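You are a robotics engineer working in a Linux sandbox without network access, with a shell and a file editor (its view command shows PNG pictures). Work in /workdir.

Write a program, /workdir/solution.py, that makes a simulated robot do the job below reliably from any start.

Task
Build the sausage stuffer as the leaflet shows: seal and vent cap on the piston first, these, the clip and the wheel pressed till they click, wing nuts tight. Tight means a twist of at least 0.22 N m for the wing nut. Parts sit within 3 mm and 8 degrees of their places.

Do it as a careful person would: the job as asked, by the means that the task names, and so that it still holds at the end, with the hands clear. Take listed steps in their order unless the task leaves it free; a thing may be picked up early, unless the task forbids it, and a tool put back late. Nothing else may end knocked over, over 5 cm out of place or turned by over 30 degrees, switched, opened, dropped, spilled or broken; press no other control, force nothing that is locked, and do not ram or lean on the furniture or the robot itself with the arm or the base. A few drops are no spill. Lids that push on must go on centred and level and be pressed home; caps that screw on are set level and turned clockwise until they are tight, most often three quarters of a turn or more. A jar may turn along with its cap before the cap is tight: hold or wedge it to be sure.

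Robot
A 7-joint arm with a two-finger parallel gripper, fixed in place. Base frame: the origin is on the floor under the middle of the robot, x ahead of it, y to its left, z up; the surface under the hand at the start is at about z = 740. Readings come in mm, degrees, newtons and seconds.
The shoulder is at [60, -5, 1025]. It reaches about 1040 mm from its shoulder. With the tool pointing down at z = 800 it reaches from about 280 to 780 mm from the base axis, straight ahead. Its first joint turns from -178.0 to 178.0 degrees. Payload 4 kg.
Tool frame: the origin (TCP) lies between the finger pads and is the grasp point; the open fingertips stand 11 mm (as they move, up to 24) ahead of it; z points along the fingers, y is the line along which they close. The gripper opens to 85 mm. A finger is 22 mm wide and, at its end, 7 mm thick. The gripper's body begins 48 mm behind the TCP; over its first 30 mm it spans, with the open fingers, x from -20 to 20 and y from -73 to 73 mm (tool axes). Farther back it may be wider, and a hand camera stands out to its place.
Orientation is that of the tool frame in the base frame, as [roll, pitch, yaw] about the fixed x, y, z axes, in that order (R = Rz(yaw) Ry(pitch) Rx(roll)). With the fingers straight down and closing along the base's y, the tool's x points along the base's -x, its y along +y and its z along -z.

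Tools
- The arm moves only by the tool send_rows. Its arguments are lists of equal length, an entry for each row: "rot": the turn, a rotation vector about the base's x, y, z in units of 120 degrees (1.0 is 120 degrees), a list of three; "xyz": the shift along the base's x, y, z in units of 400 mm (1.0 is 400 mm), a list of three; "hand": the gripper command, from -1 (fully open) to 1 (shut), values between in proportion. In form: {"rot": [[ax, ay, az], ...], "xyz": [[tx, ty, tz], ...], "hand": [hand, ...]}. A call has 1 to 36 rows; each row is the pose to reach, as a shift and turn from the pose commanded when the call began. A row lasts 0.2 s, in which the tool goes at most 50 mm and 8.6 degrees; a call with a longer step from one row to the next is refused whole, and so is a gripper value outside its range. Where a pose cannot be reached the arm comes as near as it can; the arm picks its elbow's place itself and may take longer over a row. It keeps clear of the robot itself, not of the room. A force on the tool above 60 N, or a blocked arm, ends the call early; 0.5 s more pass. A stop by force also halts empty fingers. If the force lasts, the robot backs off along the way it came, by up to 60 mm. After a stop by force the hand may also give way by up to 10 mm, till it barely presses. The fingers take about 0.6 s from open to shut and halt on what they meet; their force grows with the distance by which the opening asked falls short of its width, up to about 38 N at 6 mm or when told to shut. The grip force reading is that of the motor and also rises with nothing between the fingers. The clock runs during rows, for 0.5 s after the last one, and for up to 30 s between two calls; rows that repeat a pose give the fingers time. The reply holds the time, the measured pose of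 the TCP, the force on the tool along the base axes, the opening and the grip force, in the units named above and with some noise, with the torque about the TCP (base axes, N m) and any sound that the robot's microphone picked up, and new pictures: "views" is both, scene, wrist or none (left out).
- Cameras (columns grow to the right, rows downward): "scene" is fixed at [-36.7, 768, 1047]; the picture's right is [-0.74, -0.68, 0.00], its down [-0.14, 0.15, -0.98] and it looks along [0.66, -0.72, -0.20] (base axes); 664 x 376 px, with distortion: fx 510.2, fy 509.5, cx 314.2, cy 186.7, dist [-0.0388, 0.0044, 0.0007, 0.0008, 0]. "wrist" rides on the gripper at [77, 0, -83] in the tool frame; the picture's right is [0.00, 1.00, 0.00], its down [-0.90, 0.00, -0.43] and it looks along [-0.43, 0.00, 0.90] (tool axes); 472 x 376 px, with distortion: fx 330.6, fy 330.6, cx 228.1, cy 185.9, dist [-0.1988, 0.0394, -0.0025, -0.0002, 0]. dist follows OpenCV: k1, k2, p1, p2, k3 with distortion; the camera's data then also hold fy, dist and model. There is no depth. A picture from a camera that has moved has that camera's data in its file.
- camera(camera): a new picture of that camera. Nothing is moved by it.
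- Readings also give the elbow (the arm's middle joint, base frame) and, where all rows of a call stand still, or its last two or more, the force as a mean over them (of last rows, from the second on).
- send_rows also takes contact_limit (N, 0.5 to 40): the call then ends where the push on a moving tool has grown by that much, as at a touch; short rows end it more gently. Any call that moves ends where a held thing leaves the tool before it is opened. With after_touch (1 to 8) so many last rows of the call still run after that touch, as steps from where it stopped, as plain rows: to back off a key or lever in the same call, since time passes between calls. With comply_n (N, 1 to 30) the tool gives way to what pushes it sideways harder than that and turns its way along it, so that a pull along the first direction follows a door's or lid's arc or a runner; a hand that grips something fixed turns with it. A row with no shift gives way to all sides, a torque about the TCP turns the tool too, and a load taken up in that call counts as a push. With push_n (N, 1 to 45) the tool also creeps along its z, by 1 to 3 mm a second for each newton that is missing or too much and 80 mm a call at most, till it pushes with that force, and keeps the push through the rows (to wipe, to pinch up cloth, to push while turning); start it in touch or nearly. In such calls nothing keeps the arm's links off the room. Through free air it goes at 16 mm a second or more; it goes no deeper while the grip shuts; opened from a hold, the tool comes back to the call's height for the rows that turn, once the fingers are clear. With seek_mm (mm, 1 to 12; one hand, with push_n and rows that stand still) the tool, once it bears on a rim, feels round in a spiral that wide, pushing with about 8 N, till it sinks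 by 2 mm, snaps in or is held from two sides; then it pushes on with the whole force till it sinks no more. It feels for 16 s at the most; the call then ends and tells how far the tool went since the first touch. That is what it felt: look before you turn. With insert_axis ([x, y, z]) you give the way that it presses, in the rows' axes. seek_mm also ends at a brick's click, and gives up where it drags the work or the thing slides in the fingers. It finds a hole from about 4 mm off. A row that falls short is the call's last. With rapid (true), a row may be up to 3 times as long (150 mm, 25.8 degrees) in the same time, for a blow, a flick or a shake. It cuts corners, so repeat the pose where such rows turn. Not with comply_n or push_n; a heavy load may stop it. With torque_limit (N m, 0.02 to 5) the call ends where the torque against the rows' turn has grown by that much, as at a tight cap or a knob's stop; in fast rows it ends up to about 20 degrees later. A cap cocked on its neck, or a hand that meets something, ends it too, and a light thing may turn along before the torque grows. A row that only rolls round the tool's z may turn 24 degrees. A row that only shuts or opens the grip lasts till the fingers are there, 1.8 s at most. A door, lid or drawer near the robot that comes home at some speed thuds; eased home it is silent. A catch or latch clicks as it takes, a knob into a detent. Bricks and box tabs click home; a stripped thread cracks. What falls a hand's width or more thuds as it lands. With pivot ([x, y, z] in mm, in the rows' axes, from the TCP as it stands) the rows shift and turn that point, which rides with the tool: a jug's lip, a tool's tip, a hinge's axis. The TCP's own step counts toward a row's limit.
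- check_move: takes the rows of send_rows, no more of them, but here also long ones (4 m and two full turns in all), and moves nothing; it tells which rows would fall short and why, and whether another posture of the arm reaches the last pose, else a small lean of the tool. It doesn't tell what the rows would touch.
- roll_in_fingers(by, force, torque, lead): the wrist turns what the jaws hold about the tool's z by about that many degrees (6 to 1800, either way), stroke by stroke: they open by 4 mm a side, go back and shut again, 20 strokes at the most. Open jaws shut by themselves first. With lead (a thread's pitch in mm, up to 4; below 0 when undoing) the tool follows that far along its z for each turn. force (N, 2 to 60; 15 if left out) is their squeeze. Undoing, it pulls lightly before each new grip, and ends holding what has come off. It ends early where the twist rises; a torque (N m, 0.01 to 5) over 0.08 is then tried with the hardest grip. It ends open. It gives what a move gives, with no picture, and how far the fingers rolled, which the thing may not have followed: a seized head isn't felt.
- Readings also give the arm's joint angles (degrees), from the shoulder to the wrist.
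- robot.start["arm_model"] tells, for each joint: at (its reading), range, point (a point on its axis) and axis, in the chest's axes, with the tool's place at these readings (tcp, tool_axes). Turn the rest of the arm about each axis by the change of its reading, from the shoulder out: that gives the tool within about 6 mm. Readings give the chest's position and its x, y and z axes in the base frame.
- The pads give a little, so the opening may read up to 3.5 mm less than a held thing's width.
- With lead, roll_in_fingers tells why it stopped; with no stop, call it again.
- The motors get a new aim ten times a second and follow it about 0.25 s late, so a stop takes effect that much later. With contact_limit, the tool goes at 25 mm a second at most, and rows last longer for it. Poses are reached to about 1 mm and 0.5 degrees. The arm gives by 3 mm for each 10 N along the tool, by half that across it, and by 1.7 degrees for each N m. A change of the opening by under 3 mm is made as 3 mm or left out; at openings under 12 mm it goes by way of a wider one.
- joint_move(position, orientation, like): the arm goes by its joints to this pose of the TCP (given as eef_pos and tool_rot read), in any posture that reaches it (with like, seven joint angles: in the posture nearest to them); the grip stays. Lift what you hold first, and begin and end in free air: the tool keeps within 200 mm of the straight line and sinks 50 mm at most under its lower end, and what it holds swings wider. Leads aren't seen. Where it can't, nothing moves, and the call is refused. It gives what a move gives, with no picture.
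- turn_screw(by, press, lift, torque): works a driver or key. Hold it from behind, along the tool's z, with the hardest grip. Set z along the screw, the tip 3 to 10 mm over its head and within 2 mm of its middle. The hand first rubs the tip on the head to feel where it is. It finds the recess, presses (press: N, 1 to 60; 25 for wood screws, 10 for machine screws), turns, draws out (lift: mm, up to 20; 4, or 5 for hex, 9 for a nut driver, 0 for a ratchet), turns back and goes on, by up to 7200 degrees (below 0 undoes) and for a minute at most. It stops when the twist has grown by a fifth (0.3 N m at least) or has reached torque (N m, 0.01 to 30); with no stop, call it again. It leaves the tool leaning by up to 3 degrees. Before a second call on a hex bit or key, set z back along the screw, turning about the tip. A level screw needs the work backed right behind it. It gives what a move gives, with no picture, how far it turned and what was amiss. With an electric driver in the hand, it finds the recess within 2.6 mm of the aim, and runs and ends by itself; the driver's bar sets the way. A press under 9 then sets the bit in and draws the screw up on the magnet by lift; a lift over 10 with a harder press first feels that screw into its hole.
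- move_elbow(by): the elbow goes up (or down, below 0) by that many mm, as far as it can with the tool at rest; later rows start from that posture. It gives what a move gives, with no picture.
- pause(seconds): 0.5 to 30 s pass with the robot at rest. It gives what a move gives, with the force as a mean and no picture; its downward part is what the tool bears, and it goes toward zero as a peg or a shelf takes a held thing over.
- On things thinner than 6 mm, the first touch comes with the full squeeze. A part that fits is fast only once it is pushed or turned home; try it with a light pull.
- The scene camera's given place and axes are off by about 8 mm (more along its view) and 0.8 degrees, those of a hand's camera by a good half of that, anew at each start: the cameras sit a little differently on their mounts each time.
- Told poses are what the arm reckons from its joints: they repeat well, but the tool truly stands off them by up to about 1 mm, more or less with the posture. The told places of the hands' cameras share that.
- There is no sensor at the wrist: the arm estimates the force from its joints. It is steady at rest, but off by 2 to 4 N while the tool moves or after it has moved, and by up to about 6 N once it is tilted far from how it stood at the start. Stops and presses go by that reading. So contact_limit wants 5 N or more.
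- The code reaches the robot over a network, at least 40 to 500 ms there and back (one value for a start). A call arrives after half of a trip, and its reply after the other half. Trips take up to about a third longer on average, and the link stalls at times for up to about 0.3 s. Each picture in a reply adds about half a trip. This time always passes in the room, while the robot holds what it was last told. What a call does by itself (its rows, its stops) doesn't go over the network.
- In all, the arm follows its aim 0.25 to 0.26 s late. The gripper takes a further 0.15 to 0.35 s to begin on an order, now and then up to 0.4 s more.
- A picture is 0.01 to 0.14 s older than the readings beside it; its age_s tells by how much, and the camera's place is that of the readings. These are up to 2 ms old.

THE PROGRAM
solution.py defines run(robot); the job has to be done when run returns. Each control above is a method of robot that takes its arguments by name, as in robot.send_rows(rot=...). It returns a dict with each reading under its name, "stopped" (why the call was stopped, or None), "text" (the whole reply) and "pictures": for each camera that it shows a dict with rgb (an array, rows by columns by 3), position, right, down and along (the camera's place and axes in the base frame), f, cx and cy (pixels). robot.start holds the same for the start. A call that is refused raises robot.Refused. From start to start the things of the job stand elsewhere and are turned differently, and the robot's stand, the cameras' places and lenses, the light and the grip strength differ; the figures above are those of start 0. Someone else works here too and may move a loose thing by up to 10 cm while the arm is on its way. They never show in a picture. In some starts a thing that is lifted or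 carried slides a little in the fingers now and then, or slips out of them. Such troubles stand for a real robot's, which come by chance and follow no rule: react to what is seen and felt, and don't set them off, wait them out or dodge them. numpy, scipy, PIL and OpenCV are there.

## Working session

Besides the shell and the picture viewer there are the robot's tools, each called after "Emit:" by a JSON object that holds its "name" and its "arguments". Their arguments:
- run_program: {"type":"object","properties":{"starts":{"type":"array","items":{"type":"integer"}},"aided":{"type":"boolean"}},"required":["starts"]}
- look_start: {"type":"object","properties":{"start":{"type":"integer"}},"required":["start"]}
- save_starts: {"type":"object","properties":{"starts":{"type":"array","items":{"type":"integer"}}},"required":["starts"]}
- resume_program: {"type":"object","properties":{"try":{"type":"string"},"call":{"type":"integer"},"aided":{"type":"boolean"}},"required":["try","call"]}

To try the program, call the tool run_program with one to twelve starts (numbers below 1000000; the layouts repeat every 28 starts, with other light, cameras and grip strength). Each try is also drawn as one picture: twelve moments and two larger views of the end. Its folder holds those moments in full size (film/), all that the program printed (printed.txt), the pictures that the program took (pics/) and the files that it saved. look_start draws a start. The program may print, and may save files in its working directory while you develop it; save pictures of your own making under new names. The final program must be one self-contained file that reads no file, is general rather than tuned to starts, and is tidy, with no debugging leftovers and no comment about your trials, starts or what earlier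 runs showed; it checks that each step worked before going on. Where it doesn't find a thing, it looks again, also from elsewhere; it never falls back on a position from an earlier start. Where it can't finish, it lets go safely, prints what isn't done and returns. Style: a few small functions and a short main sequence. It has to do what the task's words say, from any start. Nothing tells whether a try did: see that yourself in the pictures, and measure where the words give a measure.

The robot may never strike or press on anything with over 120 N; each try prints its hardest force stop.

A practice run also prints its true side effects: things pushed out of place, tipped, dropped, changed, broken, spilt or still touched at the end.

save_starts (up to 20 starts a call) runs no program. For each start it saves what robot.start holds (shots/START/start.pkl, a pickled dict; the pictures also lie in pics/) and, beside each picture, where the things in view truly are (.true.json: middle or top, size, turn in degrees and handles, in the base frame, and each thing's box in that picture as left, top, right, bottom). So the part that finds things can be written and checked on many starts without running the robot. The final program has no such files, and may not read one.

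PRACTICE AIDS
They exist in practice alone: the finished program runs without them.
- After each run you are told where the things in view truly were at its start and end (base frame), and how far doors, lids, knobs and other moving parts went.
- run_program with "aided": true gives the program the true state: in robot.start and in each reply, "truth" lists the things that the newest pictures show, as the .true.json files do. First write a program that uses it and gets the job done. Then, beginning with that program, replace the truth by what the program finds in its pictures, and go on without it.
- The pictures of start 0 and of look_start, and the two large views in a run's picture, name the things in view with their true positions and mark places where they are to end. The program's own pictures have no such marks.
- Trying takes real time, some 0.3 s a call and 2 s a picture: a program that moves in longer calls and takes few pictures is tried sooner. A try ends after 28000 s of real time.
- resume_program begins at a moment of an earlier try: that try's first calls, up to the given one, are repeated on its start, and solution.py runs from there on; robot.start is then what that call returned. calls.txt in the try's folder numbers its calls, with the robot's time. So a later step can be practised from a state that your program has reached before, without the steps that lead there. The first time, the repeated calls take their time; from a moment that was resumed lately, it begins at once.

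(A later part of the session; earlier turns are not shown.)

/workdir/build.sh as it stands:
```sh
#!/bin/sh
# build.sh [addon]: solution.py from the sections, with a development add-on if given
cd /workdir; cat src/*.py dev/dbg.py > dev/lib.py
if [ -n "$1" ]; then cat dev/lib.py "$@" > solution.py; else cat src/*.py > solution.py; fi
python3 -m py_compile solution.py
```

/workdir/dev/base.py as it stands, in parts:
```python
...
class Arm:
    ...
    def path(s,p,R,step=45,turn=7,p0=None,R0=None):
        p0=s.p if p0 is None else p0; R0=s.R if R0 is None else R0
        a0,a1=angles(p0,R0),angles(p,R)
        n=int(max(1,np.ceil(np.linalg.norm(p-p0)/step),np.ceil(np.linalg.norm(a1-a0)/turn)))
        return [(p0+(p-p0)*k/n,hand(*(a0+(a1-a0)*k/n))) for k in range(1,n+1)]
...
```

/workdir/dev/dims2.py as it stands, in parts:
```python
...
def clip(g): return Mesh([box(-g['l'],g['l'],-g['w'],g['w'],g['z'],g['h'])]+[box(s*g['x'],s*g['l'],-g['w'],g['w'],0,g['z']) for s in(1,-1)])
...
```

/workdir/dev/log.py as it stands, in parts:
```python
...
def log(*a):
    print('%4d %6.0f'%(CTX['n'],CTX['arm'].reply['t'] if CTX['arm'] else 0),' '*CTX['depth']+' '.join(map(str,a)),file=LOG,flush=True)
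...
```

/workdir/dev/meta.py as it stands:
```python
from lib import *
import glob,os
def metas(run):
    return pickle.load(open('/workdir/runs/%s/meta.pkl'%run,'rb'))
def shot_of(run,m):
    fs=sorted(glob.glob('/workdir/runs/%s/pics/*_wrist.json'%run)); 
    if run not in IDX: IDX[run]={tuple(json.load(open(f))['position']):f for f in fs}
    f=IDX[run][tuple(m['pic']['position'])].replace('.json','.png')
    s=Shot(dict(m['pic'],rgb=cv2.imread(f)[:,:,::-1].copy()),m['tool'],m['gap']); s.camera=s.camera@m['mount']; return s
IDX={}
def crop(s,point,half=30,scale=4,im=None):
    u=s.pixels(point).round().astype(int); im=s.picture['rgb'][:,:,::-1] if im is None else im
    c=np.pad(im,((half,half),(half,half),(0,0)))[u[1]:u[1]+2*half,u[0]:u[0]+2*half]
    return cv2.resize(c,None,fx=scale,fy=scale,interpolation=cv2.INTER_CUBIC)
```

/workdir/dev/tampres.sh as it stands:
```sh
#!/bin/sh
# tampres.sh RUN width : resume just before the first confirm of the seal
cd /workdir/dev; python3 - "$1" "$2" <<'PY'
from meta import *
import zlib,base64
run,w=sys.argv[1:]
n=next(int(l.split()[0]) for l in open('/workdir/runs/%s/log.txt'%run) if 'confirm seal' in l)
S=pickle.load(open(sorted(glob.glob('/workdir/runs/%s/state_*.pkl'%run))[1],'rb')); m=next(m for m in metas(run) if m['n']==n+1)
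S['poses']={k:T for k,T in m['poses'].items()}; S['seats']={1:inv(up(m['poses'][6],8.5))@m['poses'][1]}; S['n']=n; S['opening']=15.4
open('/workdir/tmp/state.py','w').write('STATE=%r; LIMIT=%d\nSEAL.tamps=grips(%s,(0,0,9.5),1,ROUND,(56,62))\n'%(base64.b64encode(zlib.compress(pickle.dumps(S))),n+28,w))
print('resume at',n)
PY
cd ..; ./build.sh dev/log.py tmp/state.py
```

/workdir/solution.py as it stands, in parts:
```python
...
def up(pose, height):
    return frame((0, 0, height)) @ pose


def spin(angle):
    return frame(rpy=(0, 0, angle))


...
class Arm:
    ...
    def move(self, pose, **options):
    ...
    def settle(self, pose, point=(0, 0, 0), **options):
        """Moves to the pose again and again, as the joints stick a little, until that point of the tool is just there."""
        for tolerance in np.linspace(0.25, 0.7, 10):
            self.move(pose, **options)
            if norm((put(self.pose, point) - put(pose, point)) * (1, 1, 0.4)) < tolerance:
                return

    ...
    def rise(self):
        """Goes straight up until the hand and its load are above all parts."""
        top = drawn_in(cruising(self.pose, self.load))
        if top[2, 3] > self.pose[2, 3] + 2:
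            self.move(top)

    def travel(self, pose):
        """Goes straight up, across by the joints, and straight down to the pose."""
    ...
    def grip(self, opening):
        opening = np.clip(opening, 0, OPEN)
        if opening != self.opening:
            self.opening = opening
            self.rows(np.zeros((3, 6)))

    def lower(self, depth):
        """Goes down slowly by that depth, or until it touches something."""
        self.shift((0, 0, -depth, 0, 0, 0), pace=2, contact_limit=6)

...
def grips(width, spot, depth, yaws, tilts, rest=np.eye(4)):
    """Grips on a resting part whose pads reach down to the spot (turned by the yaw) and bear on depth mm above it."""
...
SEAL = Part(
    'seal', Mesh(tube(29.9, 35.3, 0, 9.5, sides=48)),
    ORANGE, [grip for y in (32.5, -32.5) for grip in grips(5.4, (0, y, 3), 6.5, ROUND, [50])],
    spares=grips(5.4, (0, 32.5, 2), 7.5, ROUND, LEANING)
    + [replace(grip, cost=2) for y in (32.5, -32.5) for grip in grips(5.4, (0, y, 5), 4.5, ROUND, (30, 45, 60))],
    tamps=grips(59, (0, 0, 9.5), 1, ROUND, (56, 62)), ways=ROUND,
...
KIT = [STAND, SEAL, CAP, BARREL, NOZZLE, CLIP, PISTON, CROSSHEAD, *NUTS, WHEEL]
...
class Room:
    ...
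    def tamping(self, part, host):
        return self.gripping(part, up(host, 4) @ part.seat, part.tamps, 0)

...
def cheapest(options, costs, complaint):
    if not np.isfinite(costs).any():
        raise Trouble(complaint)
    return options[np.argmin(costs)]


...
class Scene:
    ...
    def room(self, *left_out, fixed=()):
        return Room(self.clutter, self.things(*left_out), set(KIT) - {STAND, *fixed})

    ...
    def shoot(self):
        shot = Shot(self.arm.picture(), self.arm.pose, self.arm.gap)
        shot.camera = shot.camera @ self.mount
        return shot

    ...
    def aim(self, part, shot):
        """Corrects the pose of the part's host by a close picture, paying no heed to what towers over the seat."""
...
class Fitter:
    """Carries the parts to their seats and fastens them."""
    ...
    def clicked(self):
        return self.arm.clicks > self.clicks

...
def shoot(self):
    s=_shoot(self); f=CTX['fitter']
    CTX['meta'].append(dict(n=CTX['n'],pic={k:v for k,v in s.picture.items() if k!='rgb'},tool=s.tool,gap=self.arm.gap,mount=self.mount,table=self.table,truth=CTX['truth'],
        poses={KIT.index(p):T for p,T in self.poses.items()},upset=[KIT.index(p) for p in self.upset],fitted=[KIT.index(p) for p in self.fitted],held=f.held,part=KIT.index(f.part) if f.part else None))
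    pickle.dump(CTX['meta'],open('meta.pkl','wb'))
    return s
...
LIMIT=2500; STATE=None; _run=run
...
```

```bash
cd /workdir/dev; cat > tp.py <<'EOF'
import glob,re,os,numpy as np
R=[]
for f in sorted(glob.glob('/workdir/runs/0[3-7]*/log.txt')):
    L=open(f).read().split('\n')
    for i,l in enumerate(L):
        if 'tamp seal' in l:
            prev=[x for x in L[max(0,i-6):i] if 'align seal' in x and 'yaw' in x]
            if not prev: continue
            ry=float(re.search(r'yaw -?\d+/(-?\d+)',prev[-1]).group(1)); tilt=prev[-1].split()[-1]
            rows=[]
            for x in L[i+1:i+25]:
                if '=====' in x or 'TROUBLE' in x: break
                m=re.search(r'\. \[(\S+) (\S+) (\S+) \| (\S+) (\S+) (\S+)\] F \((\S+) (\S+) (\S+)\) Tz \S+ gap (\S+) (\w*)',x)
                if m and 'left the tool' not in x: rows.append([*map(float,m.groups()[:10]),m.group(11)=='snap'])
            if not rows: continue
            r=np.array(rows); 
            R.append((os.path.basename(os.path.dirname(f)),(r[0,5]-ry),r[0,4],r[:,9].max()-r[0,9],r[0,2]-r[:,2].min(),int(r[:,10].max()),tilt,r[0,2],r[-1,8]-r[0,8]))
print(len(R))
for n in (12,16,18,20,24,32):
    p=360/n; bad=[round(r[1]%p,1) for r in R if (r[3]>2.5 or r[4]>3.2) and r[6]=='0' and r[7]>778]
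    print(n,p,sorted(bad))
for r in sorted(R,key=lambda r:r[1]%22.5): print('%s rel %.1f (%.1f) tilt %.0f dgap %.1f dz %.1f snap %d ringtilt %s z0 %.1f F %.0f'%(r[0],r[1]%360,r[1]%22.5,*r[2:]))
EOF
python3 tp.py
```

```text
145
12 30.0 [np.float64(0.2), np.float64(5.7), np.float64(6.3), np.float64(10.1), np.float64(16.7), np.float64(19.7), np.float64(19.9), np.float64(20.1), np.float64(20.9), np.float64(21.6)]
16 22.5 [np.float64(1.7), np.float64(5.7), np.float64(5.9), np.float64(6.6), np.float64(7.7), np.float64(13.8), np.float64(17.6), np.float64(19.7), np.float64(19.9), np.float64(20.1)]
18 20.0 [np.float64(0.1), np.float64(0.9), np.float64(5.7), np.float64(6.7), np.float64(9.7), np.float64(9.9), np.float64(10.1), np.float64(10.2), np.float64(11.6), np.float64(16.3)]
20 18.0 [np.float64(0.3), np.float64(1.7), np.float64(1.9), np.float64(2.1), np.float64(4.1), np.float64(5.7), np.float64(10.7), np.float64(12.2), np.float64(14.9), np.float64(15.6)]
24 15.0 [np.float64(0.2), np.float64(1.7), np.float64(4.7), np.float64(4.9), np.float64(5.1), np.float64(5.7), np.float64(5.9), np.float64(6.3), np.float64(6.6), np.float64(10.1)]
32 11.25 [np.float64(1.7), np.float64(2.5), np.float64(5.7), np.float64(5.9), np.float64(6.3), np.float64(6.6), np.float64(7.7), np.float64(8.5), np.float64(8.7), np.float64(8.8)]
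054_start3 rel 270.0 (0.0) tilt -56 dgap 1.2 dz 1.7 snap 1 ringtilt 0 z0 779.5 F 20
056_start111 rel 90.6 (0.6) tilt -56 dgap 0.3 dz 1.7 snap 1 ringtilt 0 z0 779.4 F 15
056_start121 rel 315.6 (0.6) tilt -56 dgap 0.7 dz 1.7 snap 1 ringtilt 0 z0 779.3 F 19
075_start149 rel 315.8 (0.8) tilt -56 dgap 1.1 dz 1.7 snap 1 ringtilt 0 z0 779.7 F 20
064_start14 rel 338.3 (0.8) tilt -56 dgap 1.2 dz 2.0 snap 1 ringtilt 0 z0 779.6 F 20
061_start25 rel 316.1 (1.1) tilt -56 dgap 0.7 dz 1.8 snap 1 ringtilt 0 z0 780.0 F 19
068_start14 rel 203.8 (1.3) tilt -56 dgap 1.2 dz 0.7 snap 0 ringtilt 180 z0 778.2 F 30
056_start117 rel 23.9 (1.4) tilt -56 dgap 0.0 dz 1.5 snap 1 ringtilt 0 z0 779.7 F 19
052_start3 rel 68.9 (1.4) tilt -56 dgap 0.8 dz 2.0 snap 1 ringtilt 0 z0 779.7 F 16
069_start21 rel 114.0 (1.5) tilt -56 dgap 1.9 dz 1.1 snap 0 ringtilt 180 z0 778.4 F 31
047_start25 rel 1.6 (1.6) tilt -56 dgap 1.5 dz 6.7 snap 0 ringtilt 170 z0 784.8 F 33
062_start7 rel 226.7 (1.7) tilt -56 dgap 6.2 dz 3.0 snap 1 ringtilt 0 z0 780.2 F 20
045_start4 rel 1.8 (1.8) tilt -56 dgap 1.0 dz 1.9 snap 1 ringtilt 0 z0 779.6 F 24
063_start3 rel 181.9 (1.9) tilt -56 dgap 0.4 dz 0.7 snap 1 ringtilt 0 z0 779.6 F 16
064_start3 rel 339.6 (2.1) tilt -56 dgap 1.2 dz 0.7 snap 0 ringtilt 180 z0 778.1 F 33
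047_start25 rel 2.4 (2.4) tilt -56 dgap 2.6 dz 1.0 snap 0 ringtilt 180 z0 778.8 F 33
039_start0 rel 70.0 (2.5) tilt -56 dgap 0.5 dz 0.4 snap 1 ringtilt 0 z0 779.9 F 16
078_start153 rel 115.1 (2.6) tilt -56 dgap 0.7 dz 1.6 snap 1 ringtilt 0 z0 779.7 F 16
039_start18 rel 183.0 (3.0) tilt -56 dgap 0.3 dz 1.5 snap 1 ringtilt 0 z0 779.7 F 19
061_start129 rel 48.8 (3.8) tilt -56 dgap 1.4 dz 1.8 snap 1 ringtilt 0 z0 779.6 F 23
045_start15 rel 116.4 (3.9) tilt -56 dgap 0.5 dz 1.7 snap 1 ringtilt 0 z0 779.7 F 17
039_start2 rel 206.6 (4.1) tilt -56 dgap 0.5 dz 1.5 snap 1 ringtilt 0 z0 779.4 F 20
039_start7 rel 139.3 (4.3) tilt -56 dgap 0.6 dz 1.8 snap 1 ringtilt 0 z0 780.1 F 23
045_start26 rel 341.9 (4.4) tilt -56 dgap 2.0 dz 0.7 snap 0 ringtilt 180 z0 778.1 F 29
075_start152 rel 49.4 (4.4) tilt -56 dgap 1.2 dz 2.0 snap 1 ringtilt 0 z0 779.9 F 23
047_start25 rel 4.5 (4.5) tilt -56 dgap 1.9 dz 1.2 snap 0 ringtilt 180 z0 779.1 F 34
045_start13 rel 72.4 (4.9) tilt -56 dgap 0.6 dz 2.0 snap 1 ringtilt 0 z0 780.0 F 24
045_start26 rel 342.6 (5.1) tilt -56 dgap 2.0 dz 0.9 snap 0 ringtilt 180 z0 778.2 F 33
045_start26 rel 342.6 (5.1) tilt -57 dgap 2.4 dz 1.1 snap 0 ringtilt 180 z0 778.4 F 32
045_start8 rel 72.7 (5.2) tilt -56 dgap 0.0 dz 1.6 snap 1 ringtilt 0 z0 779.5 F 18
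045_start26 rel 342.8 (5.3) tilt -56 dgap 1.1 dz 0.5 snap 0 ringtilt 180 z0 778.1 F 31
033_start24 rel 320.5 (5.5) tilt -56 dgap 1.1 dz 2.1 snap 1 ringtilt 0 z0 779.4 F 24
039_start4 rel 5.7 (5.7) tilt -56 dgap 7.9 dz 3.4 snap 1 ringtilt 0 z0 779.7 F 24
045_start1 rel 275.8 (5.8) tilt -56 dgap 0.8 dz 1.8 snap 1 ringtilt 0 z0 779.6 F 18
069_start3 rel 343.4 (5.9) tilt -56 dgap 2.4 dz 2.0 snap 0 ringtilt 180 z0 777.9 F 27
056_start113 rel 275.9 (5.9) tilt -57 dgap 1.2 dz 1.8 snap 1 ringtilt 0 z0 779.6 F 19
071_start134 rel 73.4 (5.9) tilt -56 dgap 0.5 dz 2.0 snap 1 ringtilt 0 z0 778.6 F 15
075_start147 rel 140.9 (5.9) tilt -56 dgap 5.5 dz 2.4 snap 1 ringtilt 0 z0 779.2 F 16
061_start115 rel 73.5 (6.0) tilt -56 dgap 1.2 dz 2.1 snap 1 ringtilt 0 z0 779.5 F 20
061_start110 rel 73.7 (6.2) tilt -56 dgap 0.3 dz 1.5 snap 1 ringtilt 0 z0 780.1 F 18
075_start150 rel 96.3 (6.3) tilt -56 dgap 0.3 dz 1.5 snap 1 ringtilt 0 z0 779.1 F 19
033_start18 rel 186.3 (6.3) tilt -56 dgap 1.4 dz 1.4 snap 1 ringtilt 0 z0 779.4 F 18
033_start26 rel 73.9 (6.4) tilt -56 dgap 0.9 dz 1.9 snap 1 ringtilt 0 z0 779.7 F 22
056_start115 rel 74.0 (6.5) tilt -56 dgap 1.2 dz 1.9 snap 1 ringtilt 0 z0 779.5 F 20
075_start156 rel 231.6 (6.6) tilt -57 dgap 3.3 dz 4.0 snap 0 ringtilt 0 z0 779.3 F 34
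062_start20 rel 29.1 (6.6) tilt -56 dgap 26.0 dz 6.2 snap 0 ringtilt 11 z0 774.2 F -2
064_start3 rel 29.1 (6.6) tilt -56 dgap 2.0 dz 1.0 snap 0 ringtilt 180 z0 778.1 F 32
061_start130 rel 186.7 (6.7) tilt -56 dgap 0.5 dz 1.5 snap 1 ringtilt 0 z0 779.6 F 17
056_start116 rel 6.8 (6.8) tilt -56 dgap 0.8 dz 1.6 snap 1 ringtilt 0 z0 779.4 F 22
063_start0 rel 276.8 (6.8) tilt -56 dgap 0.8 dz 1.8 snap 1 ringtilt 0 z0 779.9 F 20
069_start0 rel 321.9 (6.9) tilt -57 dgap 4.5 dz 1.6 snap 0 ringtilt 180 z0 778.3 F 28
069_start14 rel 164.7 (7.2) tilt -56 dgap 1.2 dz 0.8 snap 0 ringtilt 180 z0 778.2 F 33
069_start3 rel 74.8 (7.3) tilt -56 dgap 0.4 dz 1.2 snap 1 ringtilt 0 z0 779.5 F 17
032_start12 rel 52.4 (7.4) tilt -56 dgap 1.4 dz 1.9 snap 1 ringtilt 0 z0 779.4 F 24
075_start156 rel 232.4 (7.4) tilt -56 dgap 0.7 dz 5.3 snap 0 ringtilt 12 z0 773.5 F 33
069_start21 rel 255.0 (7.5) tilt -56 dgap 1.4 dz 0.9 snap 0 ringtilt 180 z0 778.2 F 33
056_start114 rel 210.2 (7.7) tilt -56 dgap 5.5 dz 12.5 snap 0 ringtilt 0 z0 779.6 F 33
069_start0 rel 232.8 (7.8) tilt -56 dgap 0.5 dz 1.6 snap 1 ringtilt 0 z0 779.6 F 17
056_start119 rel 143.2 (8.2) tilt -56 dgap 1.3 dz 2.0 snap 1 ringtilt 0 z0 779.6 F 22
056_start110 rel 75.7 (8.2) tilt -56 dgap 0.7 dz 1.5 snap 1 ringtilt 0 z0 780.1 F 24
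054_start25 rel 233.4 (8.4) tilt -56 dgap 0.3 dz 1.5 snap 1 ringtilt 0 z0 780.0 F 17
063_start0 rel 346.0 (8.5) tilt -56 dgap 1.6 dz 1.0 snap 0 ringtilt 180 z0 778.5 F 31
054_start25 rel 166.2 (8.7) tilt -56 dgap 1.1 dz 0.8 snap 0 ringtilt 180 z0 778.7 F 34
061_start127 rel 121.6 (9.1) tilt -56 dgap 0.6 dz 1.9 snap 1 ringtilt 0 z0 779.7 F 18
047_start25 rel 9.1 (9.1) tilt -56 dgap 25.8 dz 4.9 snap 0 ringtilt 167 z0 773.4 F 3
069_start14 rel 324.1 (9.1) tilt -56 dgap 1.2 dz 1.9 snap 1 ringtilt 0 z0 779.8 F 22
061_start114 rel 279.6 (9.6) tilt -56 dgap 0.4 dz 1.7 snap 1 ringtilt 0 z0 779.4 F 24
075_start146 rel 77.1 (9.6) tilt -56 dgap 1.3 dz 1.7 snap 1 ringtilt 0 z0 778.5 F 20
045_start22 rel 77.4 (9.9) tilt -56 dgap 1.0 dz 1.7 snap 1 ringtilt 0 z0 779.8 F 21
075_start151 rel 122.5 (10.0) tilt -56 dgap 1.6 dz 1.8 snap 1 ringtilt 0 z0 779.2 F 20
033_start19 rel 280.1 (10.1) tilt -56 dgap 1.7 dz 2.3 snap 0 ringtilt 0 z0 779.6 F 34
062_start14 rel 190.1 (10.1) tilt -56 dgap 1.6 dz 1.9 snap 1 ringtilt 0 z0 779.7 F 21
047_start25 rel 347.9 (10.4) tilt -56 dgap 1.9 dz 0.9 snap 0 ringtilt 180 z0 778.7 F 33
062_start10 rel 100.5 (10.5) tilt -57 dgap 0.9 dz 1.5 snap 1 ringtilt 0 z0 779.5 F 18
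052_start25 rel 55.6 (10.6) tilt -56 dgap 9.8 dz 2.6 snap 0 ringtilt 180 z0 778.7 F 34
075_start154 rel 190.7 (10.7) tilt -56 dgap 1.6 dz 1.8 snap 1 ringtilt 0 z0 779.5 F 22
047_start3 rel 78.5 (11.0) tilt -56 dgap 0.8 dz 1.8 snap 1 ringtilt 0 z0 779.5 F 20
069_start10 rel 326.3 (11.3) tilt -56 dgap 0.3 dz 0.9 snap 0 ringtilt 180 z0 778.4 F 32
039_start22 rel 34.5 (12.0) tilt -57 dgap 0.5 dz 1.4 snap 1 ringtilt 0 z0 779.6 F 15
033_start25 rel 259.6 (12.1) tilt -56 dgap 0.7 dz 5.7 snap 0 ringtilt 0 z0 774.7 F 35
056_start114 rel 214.6 (12.1) tilt -56 dgap 1.1 dz 1.7 snap 1 ringtilt 0 z0 779.5 F 22
061_start126 rel 192.3 (12.3) tilt -57 dgap 0.5 dz 1.1 snap 1 ringtilt 0 z0 779.3 F 15
033_start19 rel 282.4 (12.4) tilt -56 dgap 1.2 dz 1.7 snap 1 ringtilt 0 z0 779.3 F 19
033_start5 rel 12.5 (12.5) tilt -56 dgap 1.1 dz 1.5 snap 1 ringtilt 0 z0 779.4 F 21
033_start25 rel 260.2 (12.7) tilt -56 dgap 10.2 dz 7.8 snap 0 ringtilt 0 z0 774.2 F 34
045_start2 rel 215.7 (13.2) tilt -56 dgap 0.7 dz 2.1 snap 1 ringtilt 0 z0 779.8 F 22
033_start25 rel 260.9 (13.4) tilt -56 dgap 4.7 dz 7.0 snap 0 ringtilt 0 z0 774.3 F 32
033_start25 rel 261.2 (13.7) tilt -56 dgap 3.2 dz 6.0 snap 0 ringtilt 0 z0 774.3 F 32
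075_start153 rel 103.7 (13.7) tilt -57 dgap 1.0 dz 1.7 snap 1 ringtilt 0 z0 779.5 F 20
033_start22 rel 36.3 (13.8) tilt -56 dgap 8.0 dz 3.1 snap 1 ringtilt 0 z0 779.8 F 16
045_start25 rel 58.9 (13.9) tilt -56 dgap 1.1 dz 0.6 snap 0 ringtilt 180 z0 778.8 F 32
075_start153 rel 104.0 (14.0) tilt -56 dgap 4.8 dz 7.4 snap 0 ringtilt 13 z0 774.7 F 35
033_start17 rel 171.6 (14.1) tilt -56 dgap 0.3 dz 1.8 snap 1 ringtilt 0 z0 779.0 F 21
069_start7 rel 284.3 (14.3) tilt -56 dgap 2.0 dz 0.4 snap 0 ringtilt 180 z0 779.4 F 32
063_start14 rel 261.9 (14.4) tilt -56 dgap 2.0 dz 0.8 snap 0 ringtilt 180 z0 778.1 F 34
039_start19 rel 284.5 (14.5) tilt -56 dgap 1.2 dz 1.9 snap 1 ringtilt 0 z0 779.5 F 19
056_start112 rel 82.2 (14.7) tilt -56 dgap 0.3 dz 0.5 snap 1 ringtilt 0 z0 780.1 F 17
045_start25 rel 59.9 (14.9) tilt -56 dgap 1.9 dz 1.0 snap 0 ringtilt 180 z0 778.9 F 31
069_start7 rel 14.9 (14.9) tilt -56 dgap 1.7 dz 0.7 snap 0 ringtilt 180 z0 778.8 F 31
033_start25 rel 262.6 (15.1) tilt -56 dgap 10.6 dz 7.3 snap 0 ringtilt 0 z0 774.1 F 34
075_start148 rel 82.7 (15.2) tilt -56 dgap 0.6 dz 1.7 snap 1 ringtilt 0 z0 779.0 F 26
045_start25 rel 60.3 (15.3) tilt -56 dgap 1.5 dz 0.6 snap 0 ringtilt 180 z0 778.7 F 32
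075_start156 rel 218.0 (15.5) tilt -57 dgap 1.1 dz 2.0 snap 1 ringtilt 0 z0 779.6 F 19
064_start17 rel 173.2 (15.7) tilt -56 dgap 0.7 dz 2.0 snap 1 ringtilt 0 z0 779.2 F 22
061_start125 rel 83.8 (16.3) tilt -56 dgap 1.2 dz 1.7 snap 1 ringtilt 0 z0 779.5 F 23
075_start157 rel 218.8 (16.3) tilt -56 dgap 0.5 dz 1.8 snap 1 ringtilt 0 z0 779.3 F 23
039_start1 rel 241.8 (16.8) tilt -56 dgap 0.8 dz 1.8 snap 1 ringtilt 0 z0 779.7 F 19
061_start128 rel 219.6 (17.1) tilt -56 dgap 1.3 dz 2.1 snap 1 ringtilt 0 z0 779.3 F 18
063_start20 rel 107.3 (17.3) tilt -56 dgap 1.6 dz 0.7 snap 0 ringtilt 180 z0 778.1 F 31
063_start20 rel 107.5 (17.5) tilt -56 dgap 0.8 dz 1.8 snap 1 ringtilt 0 z0 779.5 F 20
063_start14 rel 220.1 (17.6) tilt -56 dgap 2.4 dz 3.4 snap 0 ringtilt 0 z0 779.7 F 32
049_start25 rel 40.2 (17.7) tilt -56 dgap 1.9 dz 1.0 snap 0 ringtilt 180 z0 778.9 F 32
061_start111 rel 85.2 (17.7) tilt -56 dgap 0.3 dz 1.6 snap 1 ringtilt 0 z0 779.3 F 24
038_start27 rel 355.4 (17.9) tilt -56 dgap 0.3 dz 1.4 snap 1 ringtilt 0 z0 779.4 F 24
033_start21 rel 85.5 (18.0) tilt -56 dgap 1.7 dz 2.0 snap 1 ringtilt 0 z0 779.7 F 20
069_start10 rel 265.6 (18.1) tilt -56 dgap 0.3 dz 1.8 snap 1 ringtilt 0 z0 779.6 F 20
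068_start14 rel 198.2 (18.2) tilt -56 dgap 2.0 dz 1.1 snap 0 ringtilt 180 z0 778.3 F 32
039_start25 rel 333.2 (18.2) tilt -56 dgap 0.3 dz 1.7 snap 1 ringtilt 0 z0 780.0 F 20
039_start3 rel 85.9 (18.4) tilt -56 dgap 0.4 dz 1.7 snap 1 ringtilt 0 z0 779.6 F 21
045_start25 rel 63.7 (18.7) tilt -56 dgap 0.7 dz 0.8 snap 0 ringtilt 180 z0 778.8 F 32
075_start153 rel 109.0 (19.0) tilt -56 dgap 1.0 dz 6.0 snap 0 ringtilt 15 z0 774.4 F 32
039_start21 rel 86.6 (19.1) tilt -56 dgap 1.7 dz 2.0 snap 1 ringtilt 0 z0 779.4 F 20
068_start14 rel 199.1 (19.1) tilt -56 dgap 1.6 dz 0.7 snap 0 ringtilt 180 z0 778.3 F 30
033_start20 rel 356.6 (19.1) tilt -56 dgap 1.2 dz 1.6 snap 1 ringtilt 0 z0 779.3 F 20
076_start153 rel 109.7 (19.7) tilt -56 dgap 9.3 dz 11.4 snap 0 ringtilt 0 z0 779.6 F 34
069_start3 rel 64.8 (19.8) tilt -56 dgap 0.4 dz 1.0 snap 0 ringtilt 180 z0 778.3 F 30
047_start25 rel 357.4 (19.9) tilt -56 dgap 1.9 dz 1.0 snap 0 ringtilt 180 z0 778.9 F 32
056_start120 rel 132.4 (19.9) tilt -56 dgap 0.5 dz 1.1 snap 1 ringtilt 0 z0 779.4 F 24
075_start153 rel 109.9 (19.9) tilt -56 dgap 9.6 dz 4.1 snap 0 ringtilt 0 z0 779.5 F 33
069_start21 rel 110.1 (20.1) tilt -57 dgap 1.7 dz 1.2 snap 0 ringtilt 180 z0 778.1 F 29
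077_start153 rel 110.1 (20.1) tilt -56 dgap 0.6 dz 11.3 snap 0 ringtilt 0 z0 779.9 F 33
039_start6 rel 65.2 (20.2) tilt -56 dgap 0.8 dz 1.8 snap 1 ringtilt 0 z0 779.6 F 18
040_start0 rel 88.1 (20.6) tilt -56 dgap 0.5 dz 1.7 snap 1 ringtilt 0 z0 779.6 F 22
062_start20 rel 20.6 (20.6) tilt -56 dgap 0.8 dz 1.6 snap 1 ringtilt 0 z0 779.4 F 20
069_start7 rel 88.2 (20.7) tilt -56 dgap 1.0 dz 1.5 snap 1 ringtilt 0 z0 779.9 F 22
033_start23 rel 268.4 (20.9) tilt -56 dgap 1.0 dz 1.7 snap 1 ringtilt 0 z0 779.8 F 20
075_start155 rel 110.9 (20.9) tilt -56 dgap 1.1 dz 1.7 snap 1 ringtilt 0 z0 779.0 F 23
061_start22 rel 66.2 (21.2) tilt -56 dgap 0.5 dz 1.4 snap 1 ringtilt 0 z0 779.8 F 16
033_start25 rel 358.8 (21.3) tilt -56 dgap 1.1 dz 6.2 snap 0 ringtilt 0 z0 774.7 F 32
033_start25 rel 358.9 (21.4) tilt -56 dgap 9.9 dz 7.2 snap 0 ringtilt 0 z0 774.2 F 35
049_start25 rel 44.3 (21.8) tilt -56 dgap 2.3 dz 7.0 snap 0 ringtilt 169 z0 784.9 F 33
062_start3 rel 21.9 (21.9) tilt -56 dgap 2.4 dz 3.1 snap 0 ringtilt 15 z0 787.1 F 33
047_start25 rel 359.5 (22.0) tilt -56 dgap 1.9 dz 0.9 snap 0 ringtilt 180 z0 778.8 F 31
033_start9 rel 314.7 (22.2) tilt -56 dgap 0.9 dz 1.8 snap 1 ringtilt 0 z0 779.7 F 19
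056_start118 rel 67.4 (22.4) tilt -56 dgap 1.7 dz 1.9 snap 1 ringtilt 0 z0 779.9 F 19
```

```bash
cd /workdir; dev/tampres.sh 075_start153 59; cat >> solution.py <<'EOF'
LIMIT+=20
def tamp(self, part):
    arm, scene, host = self.arm, self.scene, part.host
    press = cheapest(part.tamps, scene.room(fixed=KIT).tamping(part, scene.poses[host]), 'there is no room to press it')
    def goal(height,turn=0):
        return up(scene.poses[host] @ part.seat @ spin(turn) @ press.pose, height)
    arm.rise(); arm.grip(press.width); arm.travel(goal(35))
    for turn in (0,7):
        arm.move(goal(35,turn))
        scene.aim(part, scene.shoot()); log([t for t in CTX['truth'] if 'seal' in t['name']])
        arm.settle(goal(9,turn))
        free = arm.force
        arm.lower(13); z=arm.pose[2,3]; CTX['loud']=True
        for _ in range(14):
            excess = arm.force - free - (0, 0, 34)
            if self.clicked() or abs(excess[2]) < 1.5 or arm.pose[2,3]<z-2.2: break
            arm.rows([[*np.clip(excess * (0.2, 0.2, 0.6), (-1, -1, -4), (1, 1, 6)), 0, 0, 0]] * 3)
        arm.move(goal(35,turn)); CTX['loud']=False
        if self.clicked(): break
Fitter.tamp=tamp
EOF
```

```text
resume at 98
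```

Emit:
{"name": "resume_program", "arguments": {"try": "075_start153", "call": 98, "aided": true}}

```text
start 153: the program ran to its end; ended at 315 s after 48 calls; force stops 0; side effects: none; picture: runs/079_start153/film.png
truly, at the start (base frame, mm): stuffer stand middle [677.0, 335.0, 824.0], turned -89.0 degrees; stuffer barrel middle [475.0, 519.0, 797.0], turned 113.0 degrees; stuffing nozzle middle [574.0, 465.0, 751.0], turned -85.0 degrees; stuffer piston middle [623.0, 49.0, 822.0], turned 27.0 degrees; stuffer crosshead middle [563.0, 187.0, 751.0], turned 176.0 degrees; nozzle clip middle [492.0, 409.0, 748.0], turned -102.0 degrees; piston seal middle [632.0, 588.0, 745.0], turned -40.0 degrees; vent cap middle [454.0, 285.0, 746.0], turned -75.0 degrees; wing nut middle [497.0, 319.0, 750.0], turned 117.0 degrees; wing nut middle [505.0, 84.0, 750.0], turned -17.0 degrees; hand wheel middle [719.0, 119.0, 752.0], turned -30.0 degrees; yellow sprouting tier middle [537.0, -98.0, 761.0], turned 61.0 degrees; orange sprouting tier middle [712.0, -123.0, 761.0], turned 11.0 degrees
truly, at the end (base frame, mm): stuffer stand middle [677.0, 335.0, 824.0], turned -89.0 degrees; stuffer barrel middle [475.0, 519.0, 797.0], turned 113.0 degrees; stuffing nozzle middle [574.0, 465.0, 751.0], turned -85.0 degrees; stuffer piston middle [623.0, 50.0, 822.0], turned 27.0 degrees; stuffer crosshead middle [563.0, 187.0, 751.0], turned 176.0 degrees; nozzle clip middle [492.0, 409.0, 748.0], turned -102.0 degrees; piston seal middle [623.0, 50.0, 754.0], turned -142.0 degrees; vent cap middle [454.0, 285.0, 746.0], turned -75.0 degrees; wing nut middle [497.0, 319.0, 750.0], turned 117.0 degrees; wing nut middle [505.0, 84.0, 750.0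], turned -17.0 degrees; hand wheel middle [719.0, 119.0, 752.0], turned -30.0 degrees
cut at the call limit
```

```bash
cd /workdir; cut -c1-200 runs/079_start153/log.txt | sed -n 6,32p
```

```text
 106    235  align piston d (0.2 0.7 0.0 0.0 0.0 -0.9) m 0.72 [623.9 49.4 740.0 | 0.0 0.0 27.2] est-true (-0.1 0.4 0.0) yaw 27/27 tilt 0
 106    235  [{'name': 'piston seal', 'centre': [624.0, 50.0, 755.0], 'size': [71.0, 71.0, 10.0], 'yaw': -143.0, 'tilt': 0, 'foot_top_z': [750.0, 760.0]}]
 112    243  lower 13
 113    245   . [616.4 54.4 779.6 | 180.0 -56.1 -32.8] F (-0.7 3.1 -1.7) Tz -0.27 gap 59.5  stopped in row 7: the force on the tool changed by 
 114    247  . [616.5 54.4 779.4 | -179.9 -56.5 -33.0] F (-1.8 2.1 4.1) Tz -0.31 gap 59.5   
 115    249  . [616.7 54.7 779.3 | -179.7 -56.9 -33.4] F (-2.9 2.2 11.5) Tz -0.36 gap 58.9   
 116    250  . [617.0 54.7 778.7 | -179.5 -57.2 -33.6] F (-4.3 2.1 17.7) Tz -0.25 gap 59.2   
 117    252  . [616.6 54.7 778.0 | -179.8 -57.4 -33.4] F (-4.9 1.0 21.3) Tz -0.08 gap 59.5 snap  
 118    253  . [614.1 55.4 798.5 | -179.9 -54.8 -32.3] F (-1.6 0.4 -1.5) Tz -0.05 gap 57.9   
 119    254  . [616.1 54.3 813.6 | 179.8 -55.8 -32.8] F (-2.3 1.1 -0.3) Tz -0.06 gap 58.2   
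 119    254 ===== fit the vent cap cpu 1
 119    254 mount vent cap 0
 119    254  fit vent cap
 119    254   fetch vent cap
 119    254    right piston
 119    254     find piston
 125    267      locate piston 0.76+0.65 0.36 0.28 0.45+0.65 [623.2 50.1 740.0 | 0.0 0.0 -4.3] est-true (0.2 0.1 0.0) yaw -4/27 tilt 0
 138    294      align piston d (-0.0 -0.0 0.0 0.0 0.0 0.0) m 0.65 [623.2 50.1 740.0 | 0.0 0.0 -4.3] est-true (0.2 0.1 0.0) yaw -4/27 tilt 0
 138    294      align piston d (-0.5 0.2 0.0 0.0 0.0 0.0) m 0.69 [622.7 50.3 740.0 | 0.0 0.0 -4.3] est-true (-0.3 0.3 0.0) yaw -4/27 tilt 0
 138    294      align piston d (0.1 -0.2 0.0 0.0 0.0 0.0) m 0.65 [623.3 49.9 740.0 | 0.0 0.0 -4.3] est-true (0.3 -0.1 0.0) yaw -4/27 tilt 0
 138    294      align piston d (-0.0 -0.0 0.0 0.0 0.0 -0.2) m 0.69 [623.2 50.1 740.0 | 0.0 0.0 28.5] est-true (0.2 0.1 0.0) yaw 29/27 tilt 0
 138    294    right vent cap
 138    294     find vent cap
 144    310      locate vent cap 0.79+0.65 0.79+0.34 0.79+0.31 0.79+0.43 0.79+0.37 0.79+0.61 0.79+0.73 0.79+0.46 0.79+0.30 0.79+0.54 0.79+0.32 0.79+0.61 0.12 0.12 0.45+0.66 [456.3 278.0 746.3 | -76.1 
 147    315 end cpu 4
```

```bash
cd /workdir; cat >> solution.py <<'EOF'
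LIMIT-=12
SEAL.tamps=grips(59,(0,0,9.5),1,np.arange(0.5,360,15),(56,62))
EOF
```

```text
(no output)
```

Emit:
{"name": "resume_program", "arguments": {"try": "075_start153", "call": 98, "aided": true}}

```text
start 153: the program ran to its end; ended at 290 s after 36 calls; force stops 0; side effects: none; picture: runs/080_start153/film.png
truly, at the start (base frame, mm): stuffer stand middle [677.0, 335.0, 824.0], turned -89.0 degrees; stuffer barrel middle [475.0, 519.0, 797.0], turned 113.0 degrees; stuffing nozzle middle [574.0, 465.0, 751.0], turned -85.0 degrees; stuffer piston middle [623.0, 49.0, 822.0], turned 27.0 degrees; stuffer crosshead middle [563.0, 187.0, 751.0], turned 176.0 degrees; nozzle clip middle [492.0, 409.0, 748.0], turned -102.0 degrees; piston seal middle [632.0, 588.0, 745.0], turned -40.0 degrees; vent cap middle [454.0, 285.0, 746.0], turned -75.0 degrees; wing nut middle [497.0, 319.0, 750.0], turned 117.0 degrees; wing nut middle [505.0, 84.0, 750.0], turned -17.0 degrees; hand wheel middle [719.0, 119.0, 752.0], turned -30.0 degrees; yellow sprouting tier middle [537.0, -98.0, 761.0], turned 61.0 degrees; orange sprouting tier middle [712.0, -123.0, 761.0], turned 11.0 degrees
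truly, at the end (base frame, mm): stuffer stand middle [677.0, 335.0, 824.0], turned -89.0 degrees; stuffer barrel middle [475.0, 519.0, 797.0], turned 113.0 degrees; stuffing nozzle middle [574.0, 465.0, 751.0], turned -85.0 degrees; stuffer piston middle [621.0, 49.0, 822.0], turned 27.0 degrees; stuffer crosshead middle [563.0, 187.0, 751.0], turned 176.0 degrees; nozzle clip middle [492.0, 409.0, 748.0], turned -102.0 degrees; piston seal middle [621.0, 49.0, 754.0], turned -142.0 degrees; vent cap middle [454.0, 285.0, 746.0], turned -75.0 degrees; wing nut middle [497.0, 319.0, 750.0], turned 117.0 degrees; wing nut middle [505.0, 84.0, 750.0], turned -17.0 degrees; hand wheel middle [719.0, 119.0, 752.0], turned -30.0 degrees; yellow sprouting tier middle [537.0, -98.0, 761.0], turned 61.0 degrees; orange sprouting tier middle [712.0, -123.0, 761.0], turned 11.0 degrees; wooden lid knob middle [489.0, -253.0, 754.0], turned -89.0 degrees; sprouter catch bowl middle [685.0, -295.0, 765.0], turned -89.0 degrees; filler stopper middle [490.0, -343.0, 752.0], turned -89.0 degrees
cut at the call limit
```

```bash
cd /workdir; cut -c1-200 runs/080_start153/log.txt | sed -n 6,30p
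```

```text
 106    235  align piston d (0.2 0.8 0.0 0.0 0.0 -1.9) m 0.72 [623.9 49.4 740.0 | 0.0 0.0 26.2] est-true (-0.1 0.4 0.0) yaw 26/27 tilt 0
 106    235  [{'name': 'piston seal', 'centre': [624.0, 50.0, 755.0], 'size': [71.0, 71.0, 10.0], 'yaw': -143.0, 'tilt': 0, 'foot_top_z': [750.0, 760.0]}]
 109    239  lower 13
 110    242   . [615.3 54.5 779.4 | -179.9 -56.3 -33.5] F (-2.8 3.0 -0.6) Tz -0.22 gap 59.5  stopped in row 8: the force on the tool changed by 
 111    243  . [615.6 54.4 779.2 | -179.7 -56.6 -33.7] F (-4.1 2.6 5.4) Tz -0.26 gap 59.5   
 112    244  . [615.7 54.5 778.9 | -179.6 -57.0 -33.9] F (-4.3 1.9 11.7) Tz -0.31 gap 60.2   
 113    247  . [616.5 55.4 778.1 | -179.6 -57.2 -33.7] F (-4.4 2.0 17.0) Tz -0.09 gap 60.5 snap  
 114    248  . [612.3 53.1 801.9 | -179.8 -55.0 -33.4] F (-1.5 0.4 -1.4) Tz 0.09 gap 57.3  stopped in row 2: the held thing left the tool; th 
 115    249  . [616.0 54.8 813.2 | 179.9 -56.1 -33.1] F (-0.5 2.6 0.2) Tz -0.28 gap 60.2   
 115    249 ===== fit the vent cap cpu 1
 115    249 mount vent cap 0
 115    249  fit vent cap
 115    249   fetch vent cap
 115    249    right piston
 115    249     find piston
 121    261      locate piston 0.76+0.68 0.36 0.28 0.45+0.69 [622.0 48.9 740.0 | 0.0 0.0 -7.7] est-true (1.0 -0.1 0.0) yaw -8/27 tilt 0
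 134    289      align piston d (-0.0 -0.0 0.0 0.0 0.0 0.0) m 0.68 [622.0 48.9 740.0 | 0.0 0.0 -7.7] est-true (1.0 -0.1 0.0) yaw -8/27 tilt 0
 134    289      align piston d (-0.3 -0.1 0.0 0.0 0.0 0.0) m 0.69 [621.7 48.8 740.0 | 0.0 0.0 -7.7] est-true (0.7 -0.2 0.0) yaw -8/27 tilt 0
 134    289      align piston d (0.0 -0.2 0.0 0.0 0.0 0.0) m 0.65 [622.0 48.7 740.0 | 0.0 0.0 -7.7] est-true (1.0 -0.3 0.0) yaw -8/27 tilt 0
 134    289      align piston d (0.0 -0.0 0.0 0.0 0.0 -1.0) m 0.69 [622.0 48.9 740.0 | 0.0 0.0 27.3] est-true (1.0 -0.1 0.0) yaw 27/27 tilt 0
 134    289    right vent cap
 134    289     find vent cap
 135    289 end cpu 4
```

```bash
cd /workdir; sed -n '/^LIMIT+=20/,/^Fitter.tamp=tamp/p' solution.py > dev/x8.py; echo "LIMIT-=14" >> dev/x8.py; dev/tampres.sh 075_start156 59; cat dev/x8.py >> solution.py
```

```text
resume at 98
```

Emit:
{"name": "resume_program", "arguments": {"try": "075_start156", "call": 98, "aided": true}}

```text
start 156: the program ran to its end; ended at 241 s after 34 calls; force stops 0; side effects: none; picture: runs/081_start156/film.png
truly, at the start (base frame, mm): stuffer stand middle [641.0, 300.0, 824.0], turned -89.0 degrees; stuffer barrel middle [724.0, 536.0, 797.0], turned -34.0 degrees; stuffing nozzle middle [495.0, 380.0, 751.0], turned -60.0 degrees; stuffer piston middle [717.0, 105.0, 822.0], turned -127.0 degrees; stuffer crosshead middle [496.0, 137.0, 751.0], turned 16.0 degrees; nozzle clip middle [448.0, 244.0, 748.0], turned -6.0 degrees; piston seal middle [498.0, 557.0, 745.0], turned -169.0 degrees; vent cap middle [619.0, 27.0, 746.0], turned 16.0 degrees; wing nut middle [402.0, 437.0, 750.0], turned 38.0 degrees; wing nut middle [411.0, 308.0, 750.0], turned -176.0 degrees; hand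 wheel middle [446.0, -8.0, 752.0], turned 90.0 degrees; yellow sprouting tier middle [502.0, -134.0, 761.0], turned 61.0 degrees; orange sprouting tier middle [677.0, -158.0, 761.0], turned 11.0 degrees; siphon cap middle [524.0, -272.0, 751.0], turned -89.0 degrees; wooden lid knob middle [454.0, -288.0, 754.0], turned -89.0 degrees; siphon cap middle [524.0, -332.0, 751.0], turned -89.0 degrees
truly, at the end (base frame, mm): stuffer stand middle [641.0, 300.0, 824.0], turned -89.0 degrees; stuffer barrel middle [724.0, 536.0, 797.0], turned -34.0 degrees; stuffing nozzle middle [495.0, 380.0, 751.0], turned -60.0 degrees; stuffer piston middle [719.0, 104.0, 822.0], turned -129.0 degrees; stuffer crosshead middle [496.0, 137.0, 751.0], turned 16.0 degrees; nozzle clip middle [448.0, 244.0, 748.0], turned -6.0 degrees; piston seal middle [719.0, 104.0, 754.0], turned 149.0 degrees; vent cap middle [619.0, 27.0, 746.0], turned 16.0 degrees; wing nut middle [402.0, 437.0, 750.0], turned 38.0 degrees; wing nut middle [411.0, 308.0, 750.0], turned -176.0 degrees; hand wheel middle [446.0, -8.0, 752.0], turned 90.0 degrees; leaflet middle [889.0, 304.0, 873.0], turned -89.0 degrees; orange sprouting tier middle [677.0, -158.0, 761.0], turned 11.0 degrees; yellow sprouting tier middle [502.0, -134.0, 761.0], turned 61.0 degrees
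cut at the call limit
```

```bash
cd /workdir; cut -c1-200 runs/081_start156/log.txt | sed -n 6,26p
```

```text
 105    207  align piston d (0.5 -0.9 0.0 0.0 0.0 -1.5) m 0.72 [717.6 104.8 740.0 | 0.0 0.0 -128.2] est-true (0.6 -0.2 0.0) yaw -128/-127 tilt 0
 105    207  [{'name': 'piston seal', 'centre': [717.0, 105.0, 755.0], 'size': [71.0, 71.0, 10.0], 'yaw': 150.0, 'tilt': 0, 'foot_top_z': [750.0, 760.0]}]
 109    211  lower 13
 110    214   . [708.8 102.3 779.6 | 179.9 -56.2 22.0] F (-0.7 2.3 -1.7) Tz -0.28 gap 59.6  stopped in row 8: the force on the tool changed by 
 111    215  . [709.2 102.4 779.4 | 179.8 -56.5 22.0] F (-2.5 1.9 2.8) Tz -0.24 gap 59.6   
 112    216  . [709.4 102.2 779.3 | 179.8 -56.9 22.1] F (-3.6 1.9 7.3) Tz -0.25 gap 59.9   
 113    218  . [709.4 100.8 773.6 | 178.3 -56.9 23.0] F (-2.0 1.9 8.0) Tz -0.46 gap 65.5   
 114    219  . [706.9 101.0 807.4 | -178.5 -55.2 20.8] F (0.9 2.3 -2.1) Tz -0.16 gap 59.2   
 115    220  . [709.0 101.9 813.2 | -180.0 -56.2 22.1] F (-0.3 2.2 -1.8) Tz -0.23 gap 58.8   
 117    221  align piston d (1.3 -0.9 0.0 0.0 0.0 -1.7) m 0.54 [719.0 103.9 740.0 | 0.0 0.0 -129.9] est-true (-0.0 -0.1 0.0) yaw -130/-129 tilt 0
 117    221  [{'name': 'piston seal', 'centre': [719.0, 103.0, 759.0], 'size': [71.0, 71.0, 10.0], 'yaw': 149.0, 'tilt': 9, 'foot_top_z': [747.0, 771.0]}]
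 123    228  lower 13
 124    230   . [711.0 99.4 779.6 | -179.7 -56.7 26.7] F (-1.1 1.8 -1.6) Tz -0.16 gap 59.2  stopped in row 8: the force on the tool changed by 
 125    232  . [711.5 99.5 779.4 | -179.8 -57.0 26.9] F (-1.9 1.8 3.0) Tz -0.14 gap 59.2   
 126    233  . [712.1 99.6 779.1 | -179.9 -57.4 27.0] F (-3.1 1.5 8.2) Tz -0.16 gap 59.6   
 127    234  . [712.6 99.5 778.9 | -179.9 -57.8 27.1] F (-3.6 1.4 12.7) Tz -0.16 gap 59.9   
 128    235  . [712.7 99.4 778.2 | 180.0 -58.1 27.2] F (-4.8 0.8 17.6) Tz -0.18 gap 60.3 snap  
 129    236  . [707.0 98.7 798.4 | -179.4 -54.5 26.1] F (-0.6 2.4 -3.1) Tz -0.20 gap 58.8  stopped in row 2: the held thing left the tool; th 
 130    237  . [711.0 99.7 813.4 | 179.9 -56.0 27.2] F (-0.9 2.5 -2.6) Tz -0.30 gap 58.8   
 130    237 ===== fit the vent cap cpu 1
 130    237 mount vent cap 0
```

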